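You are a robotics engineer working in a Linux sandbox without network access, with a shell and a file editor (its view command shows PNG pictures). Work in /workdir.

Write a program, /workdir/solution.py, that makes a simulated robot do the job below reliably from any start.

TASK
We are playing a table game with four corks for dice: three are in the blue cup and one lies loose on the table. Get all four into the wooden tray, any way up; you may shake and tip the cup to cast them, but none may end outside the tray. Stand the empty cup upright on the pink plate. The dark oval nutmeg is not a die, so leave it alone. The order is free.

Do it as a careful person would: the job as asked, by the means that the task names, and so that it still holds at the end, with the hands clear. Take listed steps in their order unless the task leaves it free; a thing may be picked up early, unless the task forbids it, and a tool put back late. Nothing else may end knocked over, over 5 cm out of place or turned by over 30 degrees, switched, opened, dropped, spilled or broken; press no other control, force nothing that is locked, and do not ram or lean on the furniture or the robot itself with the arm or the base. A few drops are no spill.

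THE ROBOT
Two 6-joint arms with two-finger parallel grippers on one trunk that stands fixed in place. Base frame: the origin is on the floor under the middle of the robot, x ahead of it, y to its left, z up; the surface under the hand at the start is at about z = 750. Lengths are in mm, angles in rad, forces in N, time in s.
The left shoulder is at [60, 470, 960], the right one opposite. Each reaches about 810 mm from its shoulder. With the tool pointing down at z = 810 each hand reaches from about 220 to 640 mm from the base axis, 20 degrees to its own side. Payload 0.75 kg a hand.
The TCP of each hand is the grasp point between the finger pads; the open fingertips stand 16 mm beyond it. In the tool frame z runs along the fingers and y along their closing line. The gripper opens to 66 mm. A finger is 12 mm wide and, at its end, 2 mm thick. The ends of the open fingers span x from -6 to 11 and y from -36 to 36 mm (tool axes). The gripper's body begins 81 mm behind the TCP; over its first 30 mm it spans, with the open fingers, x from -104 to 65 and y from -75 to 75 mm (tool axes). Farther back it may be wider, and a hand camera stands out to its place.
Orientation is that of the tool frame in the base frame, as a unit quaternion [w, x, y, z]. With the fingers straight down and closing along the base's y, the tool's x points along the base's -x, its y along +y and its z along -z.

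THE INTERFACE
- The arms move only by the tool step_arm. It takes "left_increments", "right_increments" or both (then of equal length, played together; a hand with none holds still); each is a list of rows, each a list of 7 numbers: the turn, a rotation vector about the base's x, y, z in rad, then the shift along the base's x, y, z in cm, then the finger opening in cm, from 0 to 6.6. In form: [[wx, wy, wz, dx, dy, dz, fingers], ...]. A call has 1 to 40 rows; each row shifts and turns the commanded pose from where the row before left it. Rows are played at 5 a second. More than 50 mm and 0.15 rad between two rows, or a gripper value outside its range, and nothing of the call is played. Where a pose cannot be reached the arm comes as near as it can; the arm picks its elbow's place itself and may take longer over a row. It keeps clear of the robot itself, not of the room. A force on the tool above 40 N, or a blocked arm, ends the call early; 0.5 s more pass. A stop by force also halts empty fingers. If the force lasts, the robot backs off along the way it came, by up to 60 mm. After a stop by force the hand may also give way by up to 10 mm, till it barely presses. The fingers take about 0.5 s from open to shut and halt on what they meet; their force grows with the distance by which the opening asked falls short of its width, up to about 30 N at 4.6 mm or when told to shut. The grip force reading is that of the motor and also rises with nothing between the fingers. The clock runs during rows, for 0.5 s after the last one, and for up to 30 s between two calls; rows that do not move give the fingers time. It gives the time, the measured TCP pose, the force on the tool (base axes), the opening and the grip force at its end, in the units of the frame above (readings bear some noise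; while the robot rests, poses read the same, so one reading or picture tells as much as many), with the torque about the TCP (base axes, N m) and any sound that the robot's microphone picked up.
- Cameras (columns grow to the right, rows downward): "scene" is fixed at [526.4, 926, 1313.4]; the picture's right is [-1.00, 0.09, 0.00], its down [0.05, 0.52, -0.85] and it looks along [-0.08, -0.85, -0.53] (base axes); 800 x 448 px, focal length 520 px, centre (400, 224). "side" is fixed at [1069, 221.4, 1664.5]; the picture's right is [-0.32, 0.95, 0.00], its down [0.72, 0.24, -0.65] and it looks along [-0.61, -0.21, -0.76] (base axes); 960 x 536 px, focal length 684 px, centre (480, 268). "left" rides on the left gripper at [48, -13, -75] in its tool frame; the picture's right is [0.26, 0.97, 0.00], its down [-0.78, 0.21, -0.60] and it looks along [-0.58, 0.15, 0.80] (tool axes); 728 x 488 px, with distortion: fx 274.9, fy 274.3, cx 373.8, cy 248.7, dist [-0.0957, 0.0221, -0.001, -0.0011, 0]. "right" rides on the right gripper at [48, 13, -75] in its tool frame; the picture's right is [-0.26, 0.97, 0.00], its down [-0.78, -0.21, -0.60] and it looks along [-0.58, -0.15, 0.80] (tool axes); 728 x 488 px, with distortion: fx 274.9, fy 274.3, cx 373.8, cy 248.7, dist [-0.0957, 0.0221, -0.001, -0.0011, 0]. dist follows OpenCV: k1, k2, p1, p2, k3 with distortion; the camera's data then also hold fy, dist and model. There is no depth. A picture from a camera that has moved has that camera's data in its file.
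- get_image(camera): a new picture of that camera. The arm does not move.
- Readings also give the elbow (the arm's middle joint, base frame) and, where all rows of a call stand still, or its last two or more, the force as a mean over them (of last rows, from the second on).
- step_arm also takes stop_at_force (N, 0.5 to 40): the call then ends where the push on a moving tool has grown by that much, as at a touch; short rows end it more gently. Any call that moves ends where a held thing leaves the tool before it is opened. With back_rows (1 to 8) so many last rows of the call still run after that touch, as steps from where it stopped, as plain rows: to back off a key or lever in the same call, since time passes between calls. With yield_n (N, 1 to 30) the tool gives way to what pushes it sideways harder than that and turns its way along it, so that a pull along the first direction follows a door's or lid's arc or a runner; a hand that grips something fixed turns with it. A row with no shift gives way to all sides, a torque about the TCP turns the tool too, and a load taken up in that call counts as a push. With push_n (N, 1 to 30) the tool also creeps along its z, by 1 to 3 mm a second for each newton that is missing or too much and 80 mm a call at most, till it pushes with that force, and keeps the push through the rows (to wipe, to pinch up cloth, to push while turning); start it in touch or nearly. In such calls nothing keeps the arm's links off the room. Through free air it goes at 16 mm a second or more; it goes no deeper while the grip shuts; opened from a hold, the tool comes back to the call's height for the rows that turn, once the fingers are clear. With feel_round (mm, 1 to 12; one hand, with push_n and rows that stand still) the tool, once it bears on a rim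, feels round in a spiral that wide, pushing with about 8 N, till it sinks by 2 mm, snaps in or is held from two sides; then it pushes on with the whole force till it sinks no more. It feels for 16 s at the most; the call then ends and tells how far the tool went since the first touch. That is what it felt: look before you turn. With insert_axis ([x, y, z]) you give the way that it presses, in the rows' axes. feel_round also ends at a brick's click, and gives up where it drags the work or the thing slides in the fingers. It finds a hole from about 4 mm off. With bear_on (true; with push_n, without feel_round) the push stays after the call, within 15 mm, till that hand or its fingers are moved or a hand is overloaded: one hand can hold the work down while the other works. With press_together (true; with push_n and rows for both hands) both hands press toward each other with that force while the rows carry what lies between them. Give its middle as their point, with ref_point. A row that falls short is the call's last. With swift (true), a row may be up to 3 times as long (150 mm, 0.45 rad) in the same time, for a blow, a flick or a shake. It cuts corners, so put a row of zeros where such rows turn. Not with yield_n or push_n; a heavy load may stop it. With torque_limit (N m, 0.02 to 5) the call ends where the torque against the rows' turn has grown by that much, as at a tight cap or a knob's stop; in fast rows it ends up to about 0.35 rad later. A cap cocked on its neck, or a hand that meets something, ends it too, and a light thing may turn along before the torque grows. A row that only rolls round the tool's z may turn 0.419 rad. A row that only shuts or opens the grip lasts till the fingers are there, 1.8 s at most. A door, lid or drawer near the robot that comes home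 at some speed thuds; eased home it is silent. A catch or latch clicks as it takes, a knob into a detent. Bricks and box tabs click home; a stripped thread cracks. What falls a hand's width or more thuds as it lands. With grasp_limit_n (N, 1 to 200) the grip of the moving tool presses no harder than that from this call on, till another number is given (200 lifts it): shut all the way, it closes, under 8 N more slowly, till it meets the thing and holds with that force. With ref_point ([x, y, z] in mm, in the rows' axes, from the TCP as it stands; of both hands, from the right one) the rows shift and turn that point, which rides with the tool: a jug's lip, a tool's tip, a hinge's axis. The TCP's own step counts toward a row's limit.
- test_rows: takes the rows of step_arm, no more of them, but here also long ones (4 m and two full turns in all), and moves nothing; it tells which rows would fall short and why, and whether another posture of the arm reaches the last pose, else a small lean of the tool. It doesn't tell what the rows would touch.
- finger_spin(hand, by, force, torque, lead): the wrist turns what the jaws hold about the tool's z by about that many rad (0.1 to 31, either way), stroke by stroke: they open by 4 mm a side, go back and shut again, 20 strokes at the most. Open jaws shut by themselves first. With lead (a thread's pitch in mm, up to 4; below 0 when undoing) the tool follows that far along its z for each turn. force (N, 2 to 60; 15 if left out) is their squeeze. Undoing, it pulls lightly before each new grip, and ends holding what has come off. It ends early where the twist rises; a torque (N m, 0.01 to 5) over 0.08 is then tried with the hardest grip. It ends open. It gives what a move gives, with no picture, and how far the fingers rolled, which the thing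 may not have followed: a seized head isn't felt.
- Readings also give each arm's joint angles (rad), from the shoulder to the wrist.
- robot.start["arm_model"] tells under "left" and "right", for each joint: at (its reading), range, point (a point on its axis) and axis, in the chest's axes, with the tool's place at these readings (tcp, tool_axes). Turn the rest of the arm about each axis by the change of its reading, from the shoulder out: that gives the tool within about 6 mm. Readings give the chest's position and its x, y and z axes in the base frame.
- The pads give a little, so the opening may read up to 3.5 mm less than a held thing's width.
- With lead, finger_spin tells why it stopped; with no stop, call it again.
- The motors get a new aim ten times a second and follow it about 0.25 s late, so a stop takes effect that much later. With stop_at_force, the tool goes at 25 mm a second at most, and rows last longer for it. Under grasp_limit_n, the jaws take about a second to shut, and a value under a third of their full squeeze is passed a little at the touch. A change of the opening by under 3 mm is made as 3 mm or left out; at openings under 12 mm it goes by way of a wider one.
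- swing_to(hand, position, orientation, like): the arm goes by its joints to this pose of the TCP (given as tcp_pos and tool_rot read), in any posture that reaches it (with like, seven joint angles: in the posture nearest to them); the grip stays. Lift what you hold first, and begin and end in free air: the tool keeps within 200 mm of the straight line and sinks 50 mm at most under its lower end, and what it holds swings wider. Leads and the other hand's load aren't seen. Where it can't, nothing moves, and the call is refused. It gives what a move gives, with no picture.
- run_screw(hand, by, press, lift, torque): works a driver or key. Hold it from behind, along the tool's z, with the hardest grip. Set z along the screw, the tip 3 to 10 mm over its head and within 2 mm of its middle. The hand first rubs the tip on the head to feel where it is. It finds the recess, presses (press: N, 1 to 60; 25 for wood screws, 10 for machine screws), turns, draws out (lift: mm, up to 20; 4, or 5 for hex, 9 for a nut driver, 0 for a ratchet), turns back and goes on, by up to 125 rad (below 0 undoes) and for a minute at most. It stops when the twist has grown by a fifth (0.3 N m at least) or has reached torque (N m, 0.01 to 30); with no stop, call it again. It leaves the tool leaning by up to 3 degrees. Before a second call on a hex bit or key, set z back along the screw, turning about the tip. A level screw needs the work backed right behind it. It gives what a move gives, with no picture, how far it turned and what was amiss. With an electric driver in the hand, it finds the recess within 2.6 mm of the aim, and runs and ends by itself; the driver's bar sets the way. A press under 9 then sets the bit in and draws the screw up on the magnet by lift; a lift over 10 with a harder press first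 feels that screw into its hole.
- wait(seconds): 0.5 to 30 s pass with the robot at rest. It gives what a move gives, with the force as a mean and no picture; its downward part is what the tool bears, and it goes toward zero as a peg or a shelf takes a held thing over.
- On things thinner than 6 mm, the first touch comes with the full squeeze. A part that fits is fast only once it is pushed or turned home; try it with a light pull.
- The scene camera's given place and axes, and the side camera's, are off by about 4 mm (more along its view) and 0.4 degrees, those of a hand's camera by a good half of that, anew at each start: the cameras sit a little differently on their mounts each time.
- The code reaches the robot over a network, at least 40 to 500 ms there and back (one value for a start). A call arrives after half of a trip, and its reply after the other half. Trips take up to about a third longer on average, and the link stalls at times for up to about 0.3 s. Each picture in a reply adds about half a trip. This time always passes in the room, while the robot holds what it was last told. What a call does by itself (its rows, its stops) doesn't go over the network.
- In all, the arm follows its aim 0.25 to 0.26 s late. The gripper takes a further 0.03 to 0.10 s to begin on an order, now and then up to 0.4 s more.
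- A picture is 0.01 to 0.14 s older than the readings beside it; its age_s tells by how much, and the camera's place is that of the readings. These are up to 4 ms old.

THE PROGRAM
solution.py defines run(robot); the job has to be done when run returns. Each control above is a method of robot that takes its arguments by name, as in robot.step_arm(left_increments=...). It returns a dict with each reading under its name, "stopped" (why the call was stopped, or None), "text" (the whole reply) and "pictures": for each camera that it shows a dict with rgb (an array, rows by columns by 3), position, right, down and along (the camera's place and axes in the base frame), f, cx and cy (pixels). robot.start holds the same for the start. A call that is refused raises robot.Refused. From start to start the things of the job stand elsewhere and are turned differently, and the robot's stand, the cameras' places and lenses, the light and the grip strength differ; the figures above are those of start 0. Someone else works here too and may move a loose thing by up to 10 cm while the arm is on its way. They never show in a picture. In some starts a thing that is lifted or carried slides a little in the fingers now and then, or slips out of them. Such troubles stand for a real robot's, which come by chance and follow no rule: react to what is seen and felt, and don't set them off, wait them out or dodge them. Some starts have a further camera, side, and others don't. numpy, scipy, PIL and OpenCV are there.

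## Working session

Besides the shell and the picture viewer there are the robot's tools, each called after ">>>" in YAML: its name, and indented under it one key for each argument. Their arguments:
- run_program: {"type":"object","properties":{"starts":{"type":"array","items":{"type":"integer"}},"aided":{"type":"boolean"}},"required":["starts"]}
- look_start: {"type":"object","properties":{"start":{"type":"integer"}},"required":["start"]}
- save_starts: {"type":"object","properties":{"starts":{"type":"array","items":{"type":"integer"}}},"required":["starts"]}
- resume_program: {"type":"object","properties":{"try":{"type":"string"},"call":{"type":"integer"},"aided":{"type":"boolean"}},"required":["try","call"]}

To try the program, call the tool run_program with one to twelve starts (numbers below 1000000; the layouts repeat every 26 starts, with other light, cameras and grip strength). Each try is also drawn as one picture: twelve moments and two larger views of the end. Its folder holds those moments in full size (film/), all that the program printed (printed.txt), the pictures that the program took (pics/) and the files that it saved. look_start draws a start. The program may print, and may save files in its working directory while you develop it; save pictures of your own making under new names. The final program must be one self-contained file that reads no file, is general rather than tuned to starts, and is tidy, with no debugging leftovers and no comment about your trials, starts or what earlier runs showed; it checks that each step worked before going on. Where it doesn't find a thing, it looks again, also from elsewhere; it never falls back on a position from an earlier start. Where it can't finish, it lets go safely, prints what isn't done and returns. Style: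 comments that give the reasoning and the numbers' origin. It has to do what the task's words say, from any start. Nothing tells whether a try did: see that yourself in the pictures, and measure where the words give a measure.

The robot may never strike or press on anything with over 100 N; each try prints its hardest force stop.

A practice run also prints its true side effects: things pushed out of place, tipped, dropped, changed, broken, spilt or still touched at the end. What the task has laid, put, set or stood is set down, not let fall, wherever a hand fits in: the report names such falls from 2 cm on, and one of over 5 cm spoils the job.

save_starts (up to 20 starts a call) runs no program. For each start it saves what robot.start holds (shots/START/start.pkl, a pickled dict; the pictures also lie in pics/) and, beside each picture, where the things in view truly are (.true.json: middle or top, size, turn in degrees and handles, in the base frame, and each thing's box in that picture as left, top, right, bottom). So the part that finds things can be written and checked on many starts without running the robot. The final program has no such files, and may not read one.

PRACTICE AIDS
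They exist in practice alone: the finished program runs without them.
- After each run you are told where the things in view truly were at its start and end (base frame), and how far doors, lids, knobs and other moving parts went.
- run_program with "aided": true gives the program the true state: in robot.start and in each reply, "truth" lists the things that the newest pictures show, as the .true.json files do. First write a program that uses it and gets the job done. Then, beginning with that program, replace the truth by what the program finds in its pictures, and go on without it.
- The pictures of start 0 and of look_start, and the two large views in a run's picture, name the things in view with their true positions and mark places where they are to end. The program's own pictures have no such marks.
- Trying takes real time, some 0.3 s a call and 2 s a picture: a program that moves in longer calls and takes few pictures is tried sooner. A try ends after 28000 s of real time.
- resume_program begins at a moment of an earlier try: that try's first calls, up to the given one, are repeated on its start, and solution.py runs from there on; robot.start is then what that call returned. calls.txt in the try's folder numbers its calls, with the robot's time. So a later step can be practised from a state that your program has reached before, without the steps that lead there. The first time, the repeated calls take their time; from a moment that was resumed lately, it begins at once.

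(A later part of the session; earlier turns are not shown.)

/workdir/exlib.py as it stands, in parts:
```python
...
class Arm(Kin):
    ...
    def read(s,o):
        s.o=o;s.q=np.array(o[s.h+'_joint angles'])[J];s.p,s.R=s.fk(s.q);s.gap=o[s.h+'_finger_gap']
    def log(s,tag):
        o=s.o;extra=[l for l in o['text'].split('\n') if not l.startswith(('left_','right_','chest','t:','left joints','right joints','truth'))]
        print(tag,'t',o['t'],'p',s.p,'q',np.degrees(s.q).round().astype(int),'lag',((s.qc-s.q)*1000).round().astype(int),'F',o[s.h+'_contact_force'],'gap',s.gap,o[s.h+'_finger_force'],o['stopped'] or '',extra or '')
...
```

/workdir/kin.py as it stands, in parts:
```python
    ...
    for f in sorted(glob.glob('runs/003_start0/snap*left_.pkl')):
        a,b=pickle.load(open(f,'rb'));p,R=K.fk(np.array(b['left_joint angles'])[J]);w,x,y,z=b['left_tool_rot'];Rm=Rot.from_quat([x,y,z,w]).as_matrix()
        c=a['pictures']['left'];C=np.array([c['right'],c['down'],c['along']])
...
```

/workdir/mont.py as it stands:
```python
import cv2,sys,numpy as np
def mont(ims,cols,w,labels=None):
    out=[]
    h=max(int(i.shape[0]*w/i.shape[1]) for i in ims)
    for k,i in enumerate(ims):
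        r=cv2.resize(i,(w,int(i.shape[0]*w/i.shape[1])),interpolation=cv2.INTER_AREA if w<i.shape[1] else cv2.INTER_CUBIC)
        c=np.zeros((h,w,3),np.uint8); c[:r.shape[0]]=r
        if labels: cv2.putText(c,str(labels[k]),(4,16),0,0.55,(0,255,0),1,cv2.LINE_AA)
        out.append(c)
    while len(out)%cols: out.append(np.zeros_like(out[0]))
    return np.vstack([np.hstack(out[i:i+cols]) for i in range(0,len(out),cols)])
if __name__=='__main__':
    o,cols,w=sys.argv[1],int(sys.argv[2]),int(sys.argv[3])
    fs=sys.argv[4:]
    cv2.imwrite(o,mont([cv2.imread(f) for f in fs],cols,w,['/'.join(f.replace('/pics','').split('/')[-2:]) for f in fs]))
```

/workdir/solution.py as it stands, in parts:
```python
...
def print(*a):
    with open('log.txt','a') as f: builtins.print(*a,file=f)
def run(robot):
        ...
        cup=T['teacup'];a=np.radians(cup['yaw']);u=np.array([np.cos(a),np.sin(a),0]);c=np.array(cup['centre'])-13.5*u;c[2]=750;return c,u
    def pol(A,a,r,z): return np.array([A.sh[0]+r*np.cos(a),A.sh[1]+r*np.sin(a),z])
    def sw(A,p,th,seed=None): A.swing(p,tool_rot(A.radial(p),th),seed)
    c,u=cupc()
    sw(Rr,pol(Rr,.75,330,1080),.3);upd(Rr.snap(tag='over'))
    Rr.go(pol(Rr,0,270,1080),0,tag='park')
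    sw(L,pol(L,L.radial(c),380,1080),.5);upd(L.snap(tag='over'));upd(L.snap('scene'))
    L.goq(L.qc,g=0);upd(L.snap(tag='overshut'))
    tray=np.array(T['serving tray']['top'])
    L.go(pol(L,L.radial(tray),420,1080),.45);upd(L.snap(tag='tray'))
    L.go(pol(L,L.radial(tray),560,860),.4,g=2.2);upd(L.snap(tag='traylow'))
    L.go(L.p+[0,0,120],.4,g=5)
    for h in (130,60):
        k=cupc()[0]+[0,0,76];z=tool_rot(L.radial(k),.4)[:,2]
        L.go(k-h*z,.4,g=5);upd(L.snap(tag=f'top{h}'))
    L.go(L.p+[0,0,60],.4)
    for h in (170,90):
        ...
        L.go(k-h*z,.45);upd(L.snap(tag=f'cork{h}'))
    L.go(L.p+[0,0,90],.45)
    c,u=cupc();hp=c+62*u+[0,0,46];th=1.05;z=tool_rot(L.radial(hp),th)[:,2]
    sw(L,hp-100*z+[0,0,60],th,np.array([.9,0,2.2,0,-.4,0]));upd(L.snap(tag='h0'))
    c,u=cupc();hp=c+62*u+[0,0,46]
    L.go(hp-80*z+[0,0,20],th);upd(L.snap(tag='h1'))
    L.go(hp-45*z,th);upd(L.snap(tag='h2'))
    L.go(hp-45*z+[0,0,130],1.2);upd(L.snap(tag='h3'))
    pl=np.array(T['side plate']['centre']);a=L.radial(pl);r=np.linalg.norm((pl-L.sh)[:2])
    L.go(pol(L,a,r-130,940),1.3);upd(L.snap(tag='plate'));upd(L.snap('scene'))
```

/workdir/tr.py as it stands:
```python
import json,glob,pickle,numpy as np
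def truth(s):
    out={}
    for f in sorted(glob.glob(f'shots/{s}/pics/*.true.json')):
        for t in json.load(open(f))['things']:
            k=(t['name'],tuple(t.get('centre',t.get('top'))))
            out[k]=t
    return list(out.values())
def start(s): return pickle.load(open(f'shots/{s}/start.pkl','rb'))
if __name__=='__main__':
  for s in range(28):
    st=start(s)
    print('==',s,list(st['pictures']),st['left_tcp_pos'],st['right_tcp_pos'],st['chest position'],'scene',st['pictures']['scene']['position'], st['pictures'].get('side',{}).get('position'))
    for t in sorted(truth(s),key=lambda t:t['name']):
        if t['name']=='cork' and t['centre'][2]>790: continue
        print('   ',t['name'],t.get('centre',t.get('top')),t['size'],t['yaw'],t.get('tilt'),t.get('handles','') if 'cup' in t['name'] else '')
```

View /workdir/v/a.jpg

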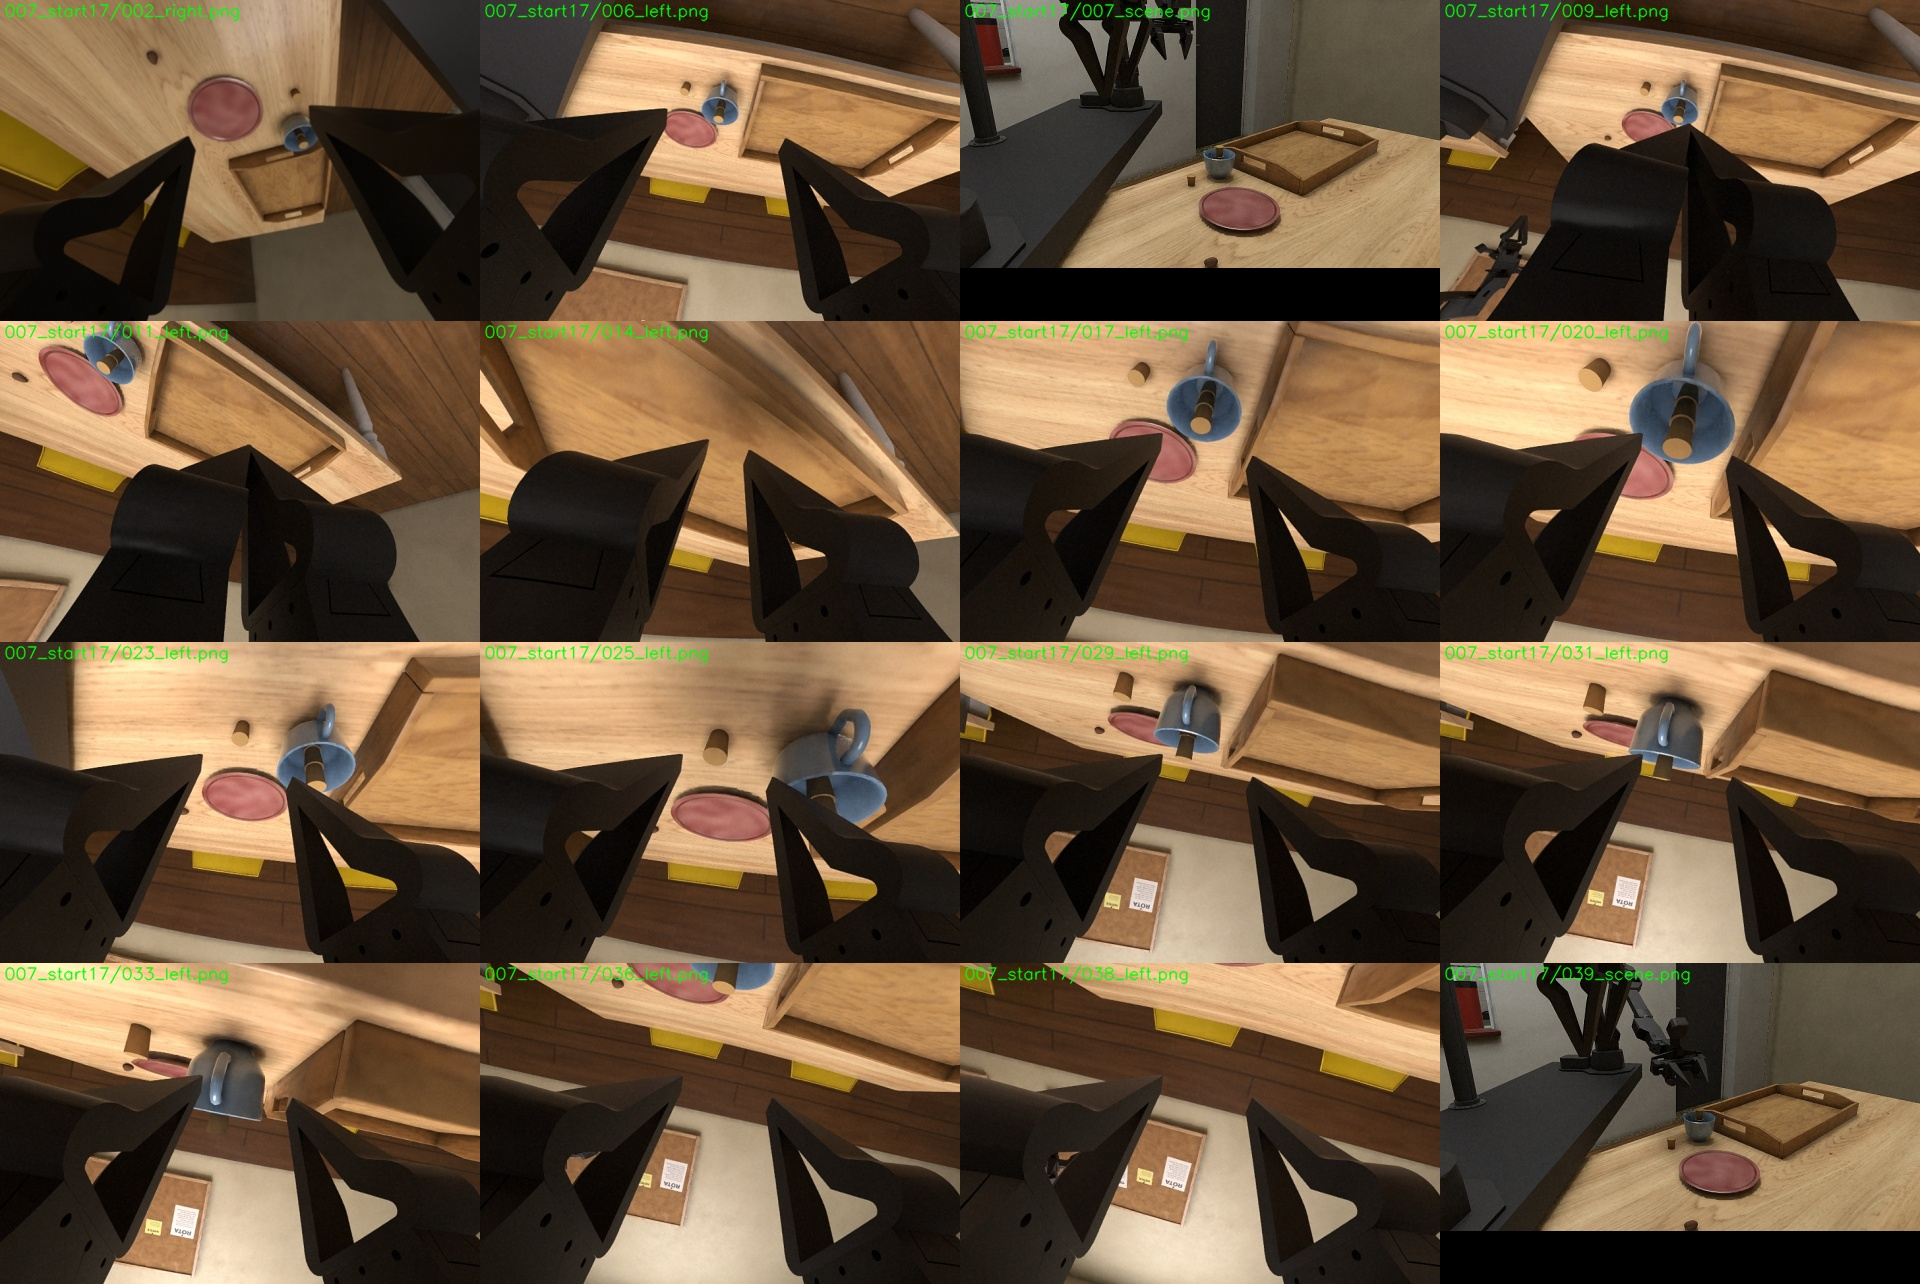

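```bash
cd /workdir && python3 - <<'E'
import cv2
from mont import mont
def crop(f,x,y,w,h,flip=True):
    i=cv2.imread(f)[y:y+h,x:x+w]
    return i[::-1,::-1] if flip else i
d='runs/007_start17/pics/'
ims=[crop(d+'029_left.png',200,0,330,190),crop(d+'033_left.png',220,80,240,170),crop(d+'025_left.png',300,80,400,230),crop(d+'002_right.png',270,90,260,190),
crop('shots/17/pics/000_side.png',240,200,300,200,False),crop('shots/21/pics/000_scene.png',300,130,400,280,False)]
cv2.imwrite('v/a.jpg',mont(ims,3,640))
E
```

```text
(no output)
```

View /workdir/v/a.jpg

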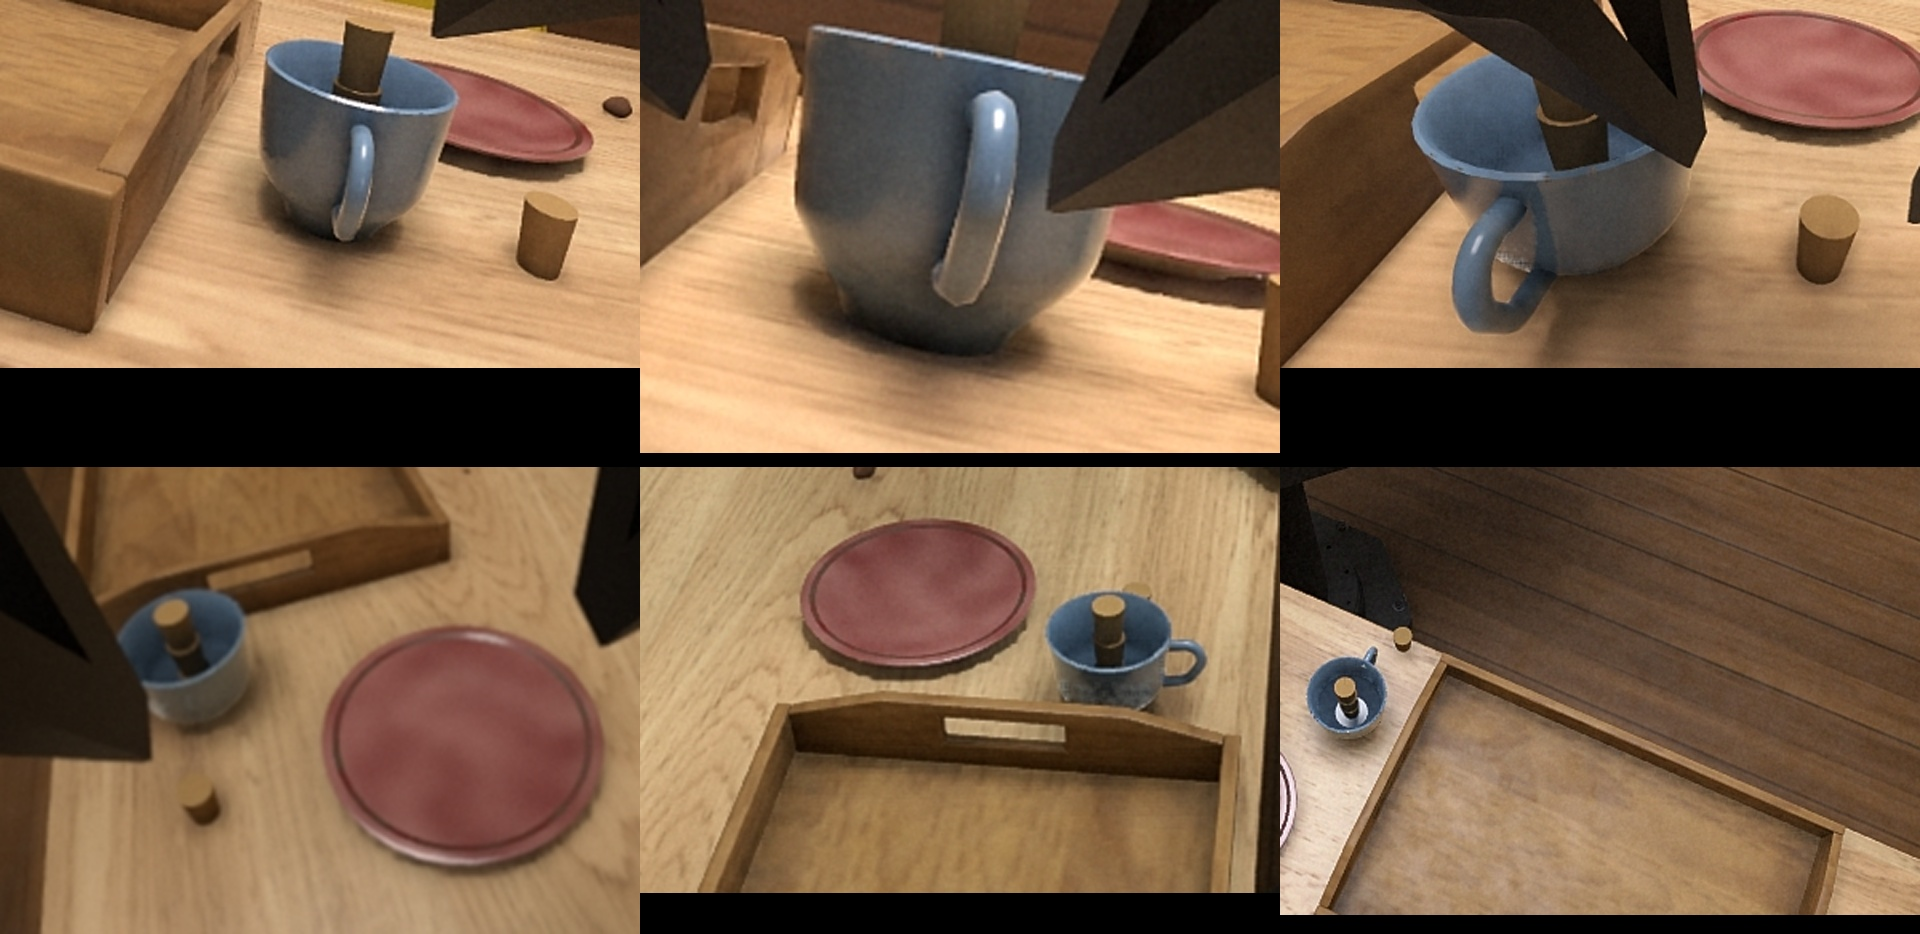

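```bash
cd /workdir && cat > vis.py <<'E'
import cv2
import numpy as np
from scipy.spatial import ConvexHull
from scipy.spatial.transform import Rotation

UP = np.array([0.0, 0.0, 1.0])
TABLE = 750.0

def turn(vector):
    return cv2.Rodrigues(np.asarray(vector, float))[0]

def unit(v):
    return v / (np.linalg.norm(v, axis=-1, keepdims=True) + 1e-9)

LIGHT = np.array([0.4, 0.5, 0.1])
BLUE = np.array([-1.0, 0.0, 1.0])
PINK = np.array([1.0, -1.55, 0.55])
TAN = np.array([0.5, 0.5, -1.0])

class View:
    def __init__(self, picture):
        self.rgb = np.asarray(picture["rgb"])
        self.eye = np.array(picture["position"], float)
        self.axes = np.array([picture[k] for k in ("right", "down", "along")], float)
        self.focal = np.array([picture["f"], picture.get("fy", picture["f"])])
        self.centre = np.array([picture["cx"], picture["cy"]])
        self.dist = np.array(picture.get("dist", np.zeros(5)), float)
        self.log = np.log(cv2.GaussianBlur(self.rgb.astype(np.float32), (0, 0), 0.7) + 20)
        self.screens = []

    def project(self, points):
        c = (points - self.eye) @ self.axes.T
        depth = np.maximum(c[..., 2], 1.0)
        x, y = np.clip(c[..., 0] / depth, -4, 4), np.clip(c[..., 1] / depth, -4, 4)
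        k1, k2, p1, p2, k3 = self.dist
        r2 = x * x + y * y
        gain = 1 + r2 * (k1 + r2 * (k2 + r2 * k3)) + 2 * (p1 * y + p2 * x)
        return np.stack([x * gain + p2 * r2, y * gain + p1 * r2], -1) * self.focal + self.centre

    def rays(self, pixels):
        flat = (np.reshape(pixels, (-1, 1, 2)) - self.centre) / self.focal
        flat = cv2.undistortPoints(flat, np.eye(3), self.dist)[:, 0]
        return np.c_[flat, np.ones(len(flat))] @ self.axes

    def on_level(self, pixels, z):
        rays = self.rays(pixels)
        return self.eye + rays * ((z - self.eye[2]) / np.minimum(rays[:, 2:], -1e-3))

    def inside(self, pixels, margin=3):
        return np.all((pixels >= margin) & (pixels < np.array(self.rgb.shape[1::-1]) - margin), -1)

def sample(image, pixels):
    return cv2.remap(image, pixels.astype(np.float32), None, cv2.INTER_LINEAR, borderMode=cv2.BORDER_REPLICATE)

def solid(corners):
    return np.unique(ConvexHull(np.array(corners, float)).equations.round(4), axis=0)

def placed(faces, rotation, origin):
    normals = faces[:, :3] @ rotation.T
    return np.c_[normals, faces[:, 3] - normals @ origin]

def hidden(points, eye, solids, slack=1.5):
    out = np.zeros(len(points), bool)
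    for faces in solids:
        at_point = points @ faces[:, :3].T + faces[:, 3] + slack
        slope = faces[:, :3] @ eye + faces[:, 3] + slack - at_point
        cut = -at_point / np.where(slope == 0, 1e-9, slope)
        out |= np.where(slope < 0, cut, 0).max(1).clip(0) < np.where(slope >= 0, cut, 1).min(1).clip(None, 1)
    return out

def edge(points, along, outward, cue):
    """rows of (point, tangent, side where cue is lower, cue)."""
    return np.stack(np.broadcast_arrays(points, along, outward, cue), -2).astype(float)

def line(a, b, outward, cue, step=14):
    a, b = np.array(a, float), np.array(b, float)
    n = max(2, int(np.linalg.norm(b - a) / step))
    return edge(a + np.outer((np.arange(n) + 0.5) / n, b - a), unit(b - a), outward, cue)

def spokes(n):
    a = np.arange(n) * 2 * np.pi / n
    return np.c_[np.cos(a), np.sin(a), np.zeros(n)]

def ring(radius, z, n, cue):
    out = spokes(n)
    return edge(out * radius + z * UP, np.cross(UP, out), out, cue)

def flanks(low, high, eye, cue, step):
    """The two lines along which a cone between (radius, z) low and high turns away from eye."""
    slope = (high[0] - low[0]) / (high[1] - low[1])
    cosine = (low[0] + slope * (eye[2] - low[1])) / max(np.hypot(*eye[:2]), 1e-6)
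    parts = []
    for sign in (1, -1) if abs(cosine) < 0.95 else ():
        a = np.arctan2(eye[1], eye[0]) + sign * np.arccos(cosine)
        out = np.array([np.cos(a), np.sin(a), 0])
        parts.append(line(out * low[0] + UP * low[1], out * high[0] + UP * high[1], out - slope * UP, cue, step))
    return parts

def faces_eye(rim, slope, eye):
    return np.sum((rim[:, 2] - slope * UP) * (eye - rim[:, 0]), 1) > 0

class Thing:
    shapes = ()
    tilt = 0.0
    def __init__(self, place, yaw=0.0):
        self.place, self.yaw = np.array(place, float), float(yaw)
    @property
    def rotation(self):
        return turn(UP * self.yaw) @ turn([0, self.tilt, 0])
    def solids(self):
        return [placed(s, self.rotation, self.place) for s in self.shapes]
    def outline(self, eye):
        rotation = self.rotation
        edges = np.concatenate(self.edges((eye - self.place) @ rotation))
        edges[:, :3] = edges[:, :3] @ rotation.T
        edges[:, 0] += self.place
        return edges

class Plate(Thing):
    RADIUS, HEIGHT, WELL = 81.5, 15.0, 7.0
    shapes = [solid(np.r_[spokes(16) * 60, spokes(16) * RADIUS + HEIGHT * UP])]
    def edges(self, eye):
        return [ring(self.RADIUS, self.HEIGHT, 48, PINK)]

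class Cup(Thing):
    RADIUS, HEIGHT = 43.0, 65.0
    BELLY = (39.5, 28.0)
    HANDLE = np.array([[46, 0, 56], [54, 0, 56], [62, 0, 52], [66, 0, 43], [64, 0, 33.0]])
    TUBE = 3.8
    shapes = [solid(np.r_[spokes(20) * 20, spokes(20) * BELLY[0] + BELLY[1] * UP, spokes(20) * RADIUS + HEIGHT * UP])]
    def edges(self, eye):
        rim = ring(self.RADIUS, self.HEIGHT, 48, BLUE)
        near = faces_eye(rim, 0.1, eye)
        if eye[2] > self.HEIGHT + 8:
            rim[near, 3] = LIGHT + 0.5 * BLUE
        else:
            rim = rim[near]
            rim[:, 2] = UP
        parts = [rim] + flanks(self.BELLY, (self.RADIUS - 0.5, self.HEIGHT), eye, BLUE - 0.3 * LIGHT, 5)
        for a, b in zip(self.HANDLE, self.HANDLE[1:]):
            side = unit(np.cross(b - a, eye - a)) * self.TUBE
            parts += [line(a + s, b + s, s, BLUE, 3) for s in (side, -side)]
        return parts

class Tray(Thing):
    LONG, WIDE, WALL, FLOOR, SIDE, END, CREST = 230.0, 155.0, 12.0, 9.0, 45.0, 62.0, 80.0
    shapes = ([solid([[x, s * y, z] for x in (-230, 230) for y in (143, 155) for z in (0, 45)]) for s in (1, -1)]
              + [solid([[s * x, t * y, z] for x in (218, 230) for t in (1, -1) for y, z in ((155, 0), (155, 45), (80, 62))]) for s in (1, -1)]
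              + [solid([[x, y, z] for x in (-230, 230) for y in (-155, 155) for z in (-5, 9)])])
    def edges(self, eye):
        parts = []
        L, W, T = self.LONG, self.WIDE, self.WALL
        for out, far, half in ((np.array([s, 0, 0.]), L, W) for s in (1, -1)):
            pass
        for out, far, half in [(np.array([s, 0, 0.]), L, W) for s in (1, -1)] + [(np.array([0, s, 0.]), W, L) for s in (1, -1)]:
            run = np.cross(UP, out)
            top = [(-half + T, self.SIDE), (half - T, self.SIDE)]
            if far == L:
                top[1:1] = [(-self.CREST, self.END), (self.CREST, self.END)]
            at = lambda d, s, z: out * d + run * s + UP * z
            outer, inner = eye @ out > far + 15, eye @ out < far - T - 15
            for a, b in zip(top, top[1:]):
                if outer:
                    parts.append(line(at(far, *a), at(far, *b), -UP, LIGHT))
                if inner:
                    parts.append(line(at(far - T, *a), at(far - T, *b), -UP, LIGHT))
                    parts.append(line(at(far, *a), at(far, *b), out + UP, TAN - 0.5 * LIGHT))
            if outer:
                parts.append(line(at(far, -half, 0), at(far, half, 0), out, -LIGHT))
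            if inner:
                parts.append(line(at(far - T, T - half, self.FLOOR), at(far - T, half - T, self.FLOOR), UP, LIGHT))
        return parts

class Cork(Thing):
    WIDE, NARROW, HALF = 11.0, 9.0, 14.0
    shapes = [solid(np.r_[spokes(10) * NARROW - HALF * UP, spokes(10) * WIDE + HALF * UP])]
    def __init__(self, place, yaw=0.0, tilt=0.0):
        super().__init__(place, yaw)
        self.tilt = tilt
    def edges(self, eye):
        slope = (self.WIDE - self.NARROW) / (2 * self.HALF)
        cue = 0.5 * TAN - LIGHT
        parts = flanks((self.NARROW, -self.HALF), (self.WIDE, self.HALF), eye, cue, 4)
        for radius, z in ((self.WIDE, self.HALF), (self.NARROW, -self.HALF)):
            rim = ring(radius, z, 18, cue)
            near = faces_eye(rim, slope, eye)
            if (eye[2] - z) * z > 0:
                upward = np.cos(self.tilt) * z > 7
                rim[near, 3] = LIGHT if upward else -LIGHT
                if upward:
                    rim[~near, 3] = 1.5 * TAN - 0.7 * LIGHT
            else:
                rim = rim[near]
            parts.append(rim)
        return parts

def in_picture(view, edges):
    pixels = view.project(edges[..., 0, :])
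    along = unit(view.project(edges[..., 0, :] + 0.5 * edges[..., 1, :]) - pixels)
    normals = along[..., ::-1] * [1, -1]
    outward = view.project(edges[..., 0, :] + 0.5 * unit(edges[..., 2, :])) - pixels
    return pixels, normals * np.sign(np.sum(normals * outward, -1, keepdims=True))

def visible(view, thing, others):
    edges = thing.outline(view.eye)
    solids = view.screens + [s for t in {thing, *others} for s in t.solids()]
    return edges[view.inside(view.project(edges[:, 0])) & ~hidden(edges[:, 0], view.eye, solids)]

def edge_offsets(view, edges, spread):
    pixels, normals = in_picture(view, edges)
    reach = np.ceil(2.5 * spread) + 2
    steps = np.arange(-reach, reach + 0.1, 0.5)
    cue = np.einsum("nsc,nc->ns", sample(view.log, pixels[:, None] + normals[:, None] * steps[:, None]), edges[:, 3])
    drop = np.maximum(cue[:, :-4] - cue[:, 4:], 0)
    steps = steps[2:-2]
    weight = drop ** 3 * np.exp(-0.5 * (steps / spread) ** 2)
    best = np.clip(weight.argmax(1), 1, len(steps) - 2)
    rows = np.arange(len(best))
    for _ in range(3):
        best = np.clip(best + np.sign(drop[rows, best + 1] - drop[rows, best - 1]).astype(int) * (np.maximum(drop[rows, best + 1], drop[rows, best - 1]) > drop[rows, best]), 1, len(steps) - 2)
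    a, b, c = (drop[rows, best + k] for k in (-1, 0, 1))
    offsets = steps[best] + 0.5 * np.clip(0.5 * (c - a) / np.maximum(2 * b - a - c, 1e-6), -1, 1)
    return normals, offsets, b

def pixel_gain(view, points, normals):
    pixels = view.project(points)
    return np.einsum("nkc,nc->nk", view.project(points[:, None] + 0.1 * np.eye(3)) - pixels[:, None], normals) * 10

def finger_solids(gap):
    out = []
    for s in (1, -1):
        corners = [[x, s * (gap / 2 + y), z] for z, xs, ys in ((19, (-9, 14), (-3, 7)), (-25, (-22, 27), (-3, 30)), (-60, (-36, 36), (-3, 45))) for x in xs for y in ys]
        out.append(solid(corners))
    return out
E
cat > dev.py <<'E'
import glob,pickle,sys
from vis import *
from mont import mont
import tr
np.set_printoptions(precision=1,suppress=True,linewidth=170)
def true_things(T):
    out=[]
    for t in T:
        a=np.radians(t['yaw']);n=t['name']
        if n=='teacup': c=np.array(t['centre'])-13.5*np.array([np.cos(a),np.sin(a),0]);out.append(Cup([c[0],c[1],t['foot_top_z'][0]],a))
        if n=='side plate': out.append(Plate([*t['centre'][:2],750]))
        if n=='serving tray': out.append(Tray([*t['top'][:2],750],a))
        if n=='cork': out.append(Cork(t['centre'],a,np.radians(t['tilt'])))
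    return out
def load(f):
    a,b=pickle.load(open(f,'rb'));(cam,p),=a['pictures'].items();v=View(p);v.cam=cam;v.read=b;v.truth=a.get('truth')
    if cam in('left','right'):
        w,x,y,z=b[cam+'_tool_rot'];v.toolR=Rotation.from_quat([x,y,z,w]).as_matrix();v.tcp=np.array(b[cam+'_tcp_pos']);v.gap=b[cam+'_finger_gap'];v.fing=finger_solids(v.gap)
        v.screens=[placed(s,v.toolR,v.tcp) for s in v.fing]
    return v
def nudge(v,d):
    T=turn(d[3:]);piv=v.eye.copy();v.eye=v.eye+d[:3];v.axes=v.axes@T.T
    if hasattr(v,'tcp'):
        v.tcp=v.eye+T@(v.tcp-piv);v.toolR=T@v.toolR;v.screens=[placed(s,v.toolR,v.tcp) for s in v.fing]
def draw(v,things,sc=2):
    im=cv2.resize(v.rgb[...,::-1].copy(),None,fx=sc,fy=sc,interpolation=cv2.INTER_CUBIC)
    for t in things:
        e=visible(v,t,things)
        if len(e):
            for p in v.project(e[:,0]): cv2.circle(im,tuple((((p+.5)*sc-.5)*16).astype(int)),20,(0,255,0),-1,cv2.LINE_AA,4)
    return im
def fitcam(v,things,spreads,sp=15,sr=.07):
    tot=np.zeros(6);P=np.diag([1/sp**2]*3+[1/sr**2]*3)
    for s in spreads:
        e=np.concatenate([visible(v,t,things) for t in things])
        if len(e)<10:return 0
        n,o,b=edge_offsets(v,e,s);g=pixel_gain(v,e[:,0],n);Jm=-np.c_[g,np.cross(e[:,0]-v.eye,g)]
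        w=np.clip(b/.1,0,1)**2/(1+(o/(.6*s))**2)**2
        d=np.linalg.solve(Jm.T@(Jm*w[:,None])/s**2+P,Jm.T@(w*o)/s**2-P@tot);tot+=d;nudge(v,d)
    return w.mean()
def boxinit(v):
    A=[];B=[]
    return
def gt(v,things):
    import copy
    best=None
    rng=np.random.default_rng(0)
    for k in range(12):
        u=copy.copy(v)
        if k: nudge(u,np.r_[rng.normal(0,5,3),rng.normal(0,.035,3)])
        sc=fitcam(u,things,[12,12,9,9,6,6,4,4,3,2,2,2])
        if best is None or sc>best[0]:best=(sc,u)
        if best[0]>.55 and k>=2:break
    return best
if __name__=='__main__':
    ims=[];things=true_things(tr.truth(17))
    for f in sorted(glob.glob('runs/007_start17/snap*.pkl')):
        if any(k in f for k in('left_over.','top60','cork90','h0','h2','right_over')):
            v=load(f);sc,u=gt(v,things);print(f[-20:],round(sc,2),u.tcp-v.tcp,np.degrees(Rotation.from_matrix(v.toolR.T@u.toolR).as_rotvec()));ims.append(draw(u,things)[:620,300:1260])
    cv2.imwrite('v/a.jpg',mont(ims,2,960))
E
time python3 dev.py
```

```text
left01_left_over.pkl 0.65 [ 1.9  5.  -0.1] [2.4 2.3 0.9]
eft07_left_top60.pkl 0.64 [ 3.7  8.8 -0.5] [2.  2.  0.4]
ft09_left_cork90.pkl 0.56 [ 6.5  8.4 -1.6] [ 1.5  2.2 -0.5]
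p_left10_left_h0.pkl 0.57 [14.4 13.  -5.3] [-2.6  2.1 -0.3]
p_left12_left_h2.pkl 0.43 [14.6 12.1 -5.6] [-2.   2.   0.1]
ght01_right_over.pkl 0.56 [ 4.2 -1.7  1. ] [-1.5  1.3  0.7]
real	0m4.013s
user	0m3.924s
sys	0m0.155s
```

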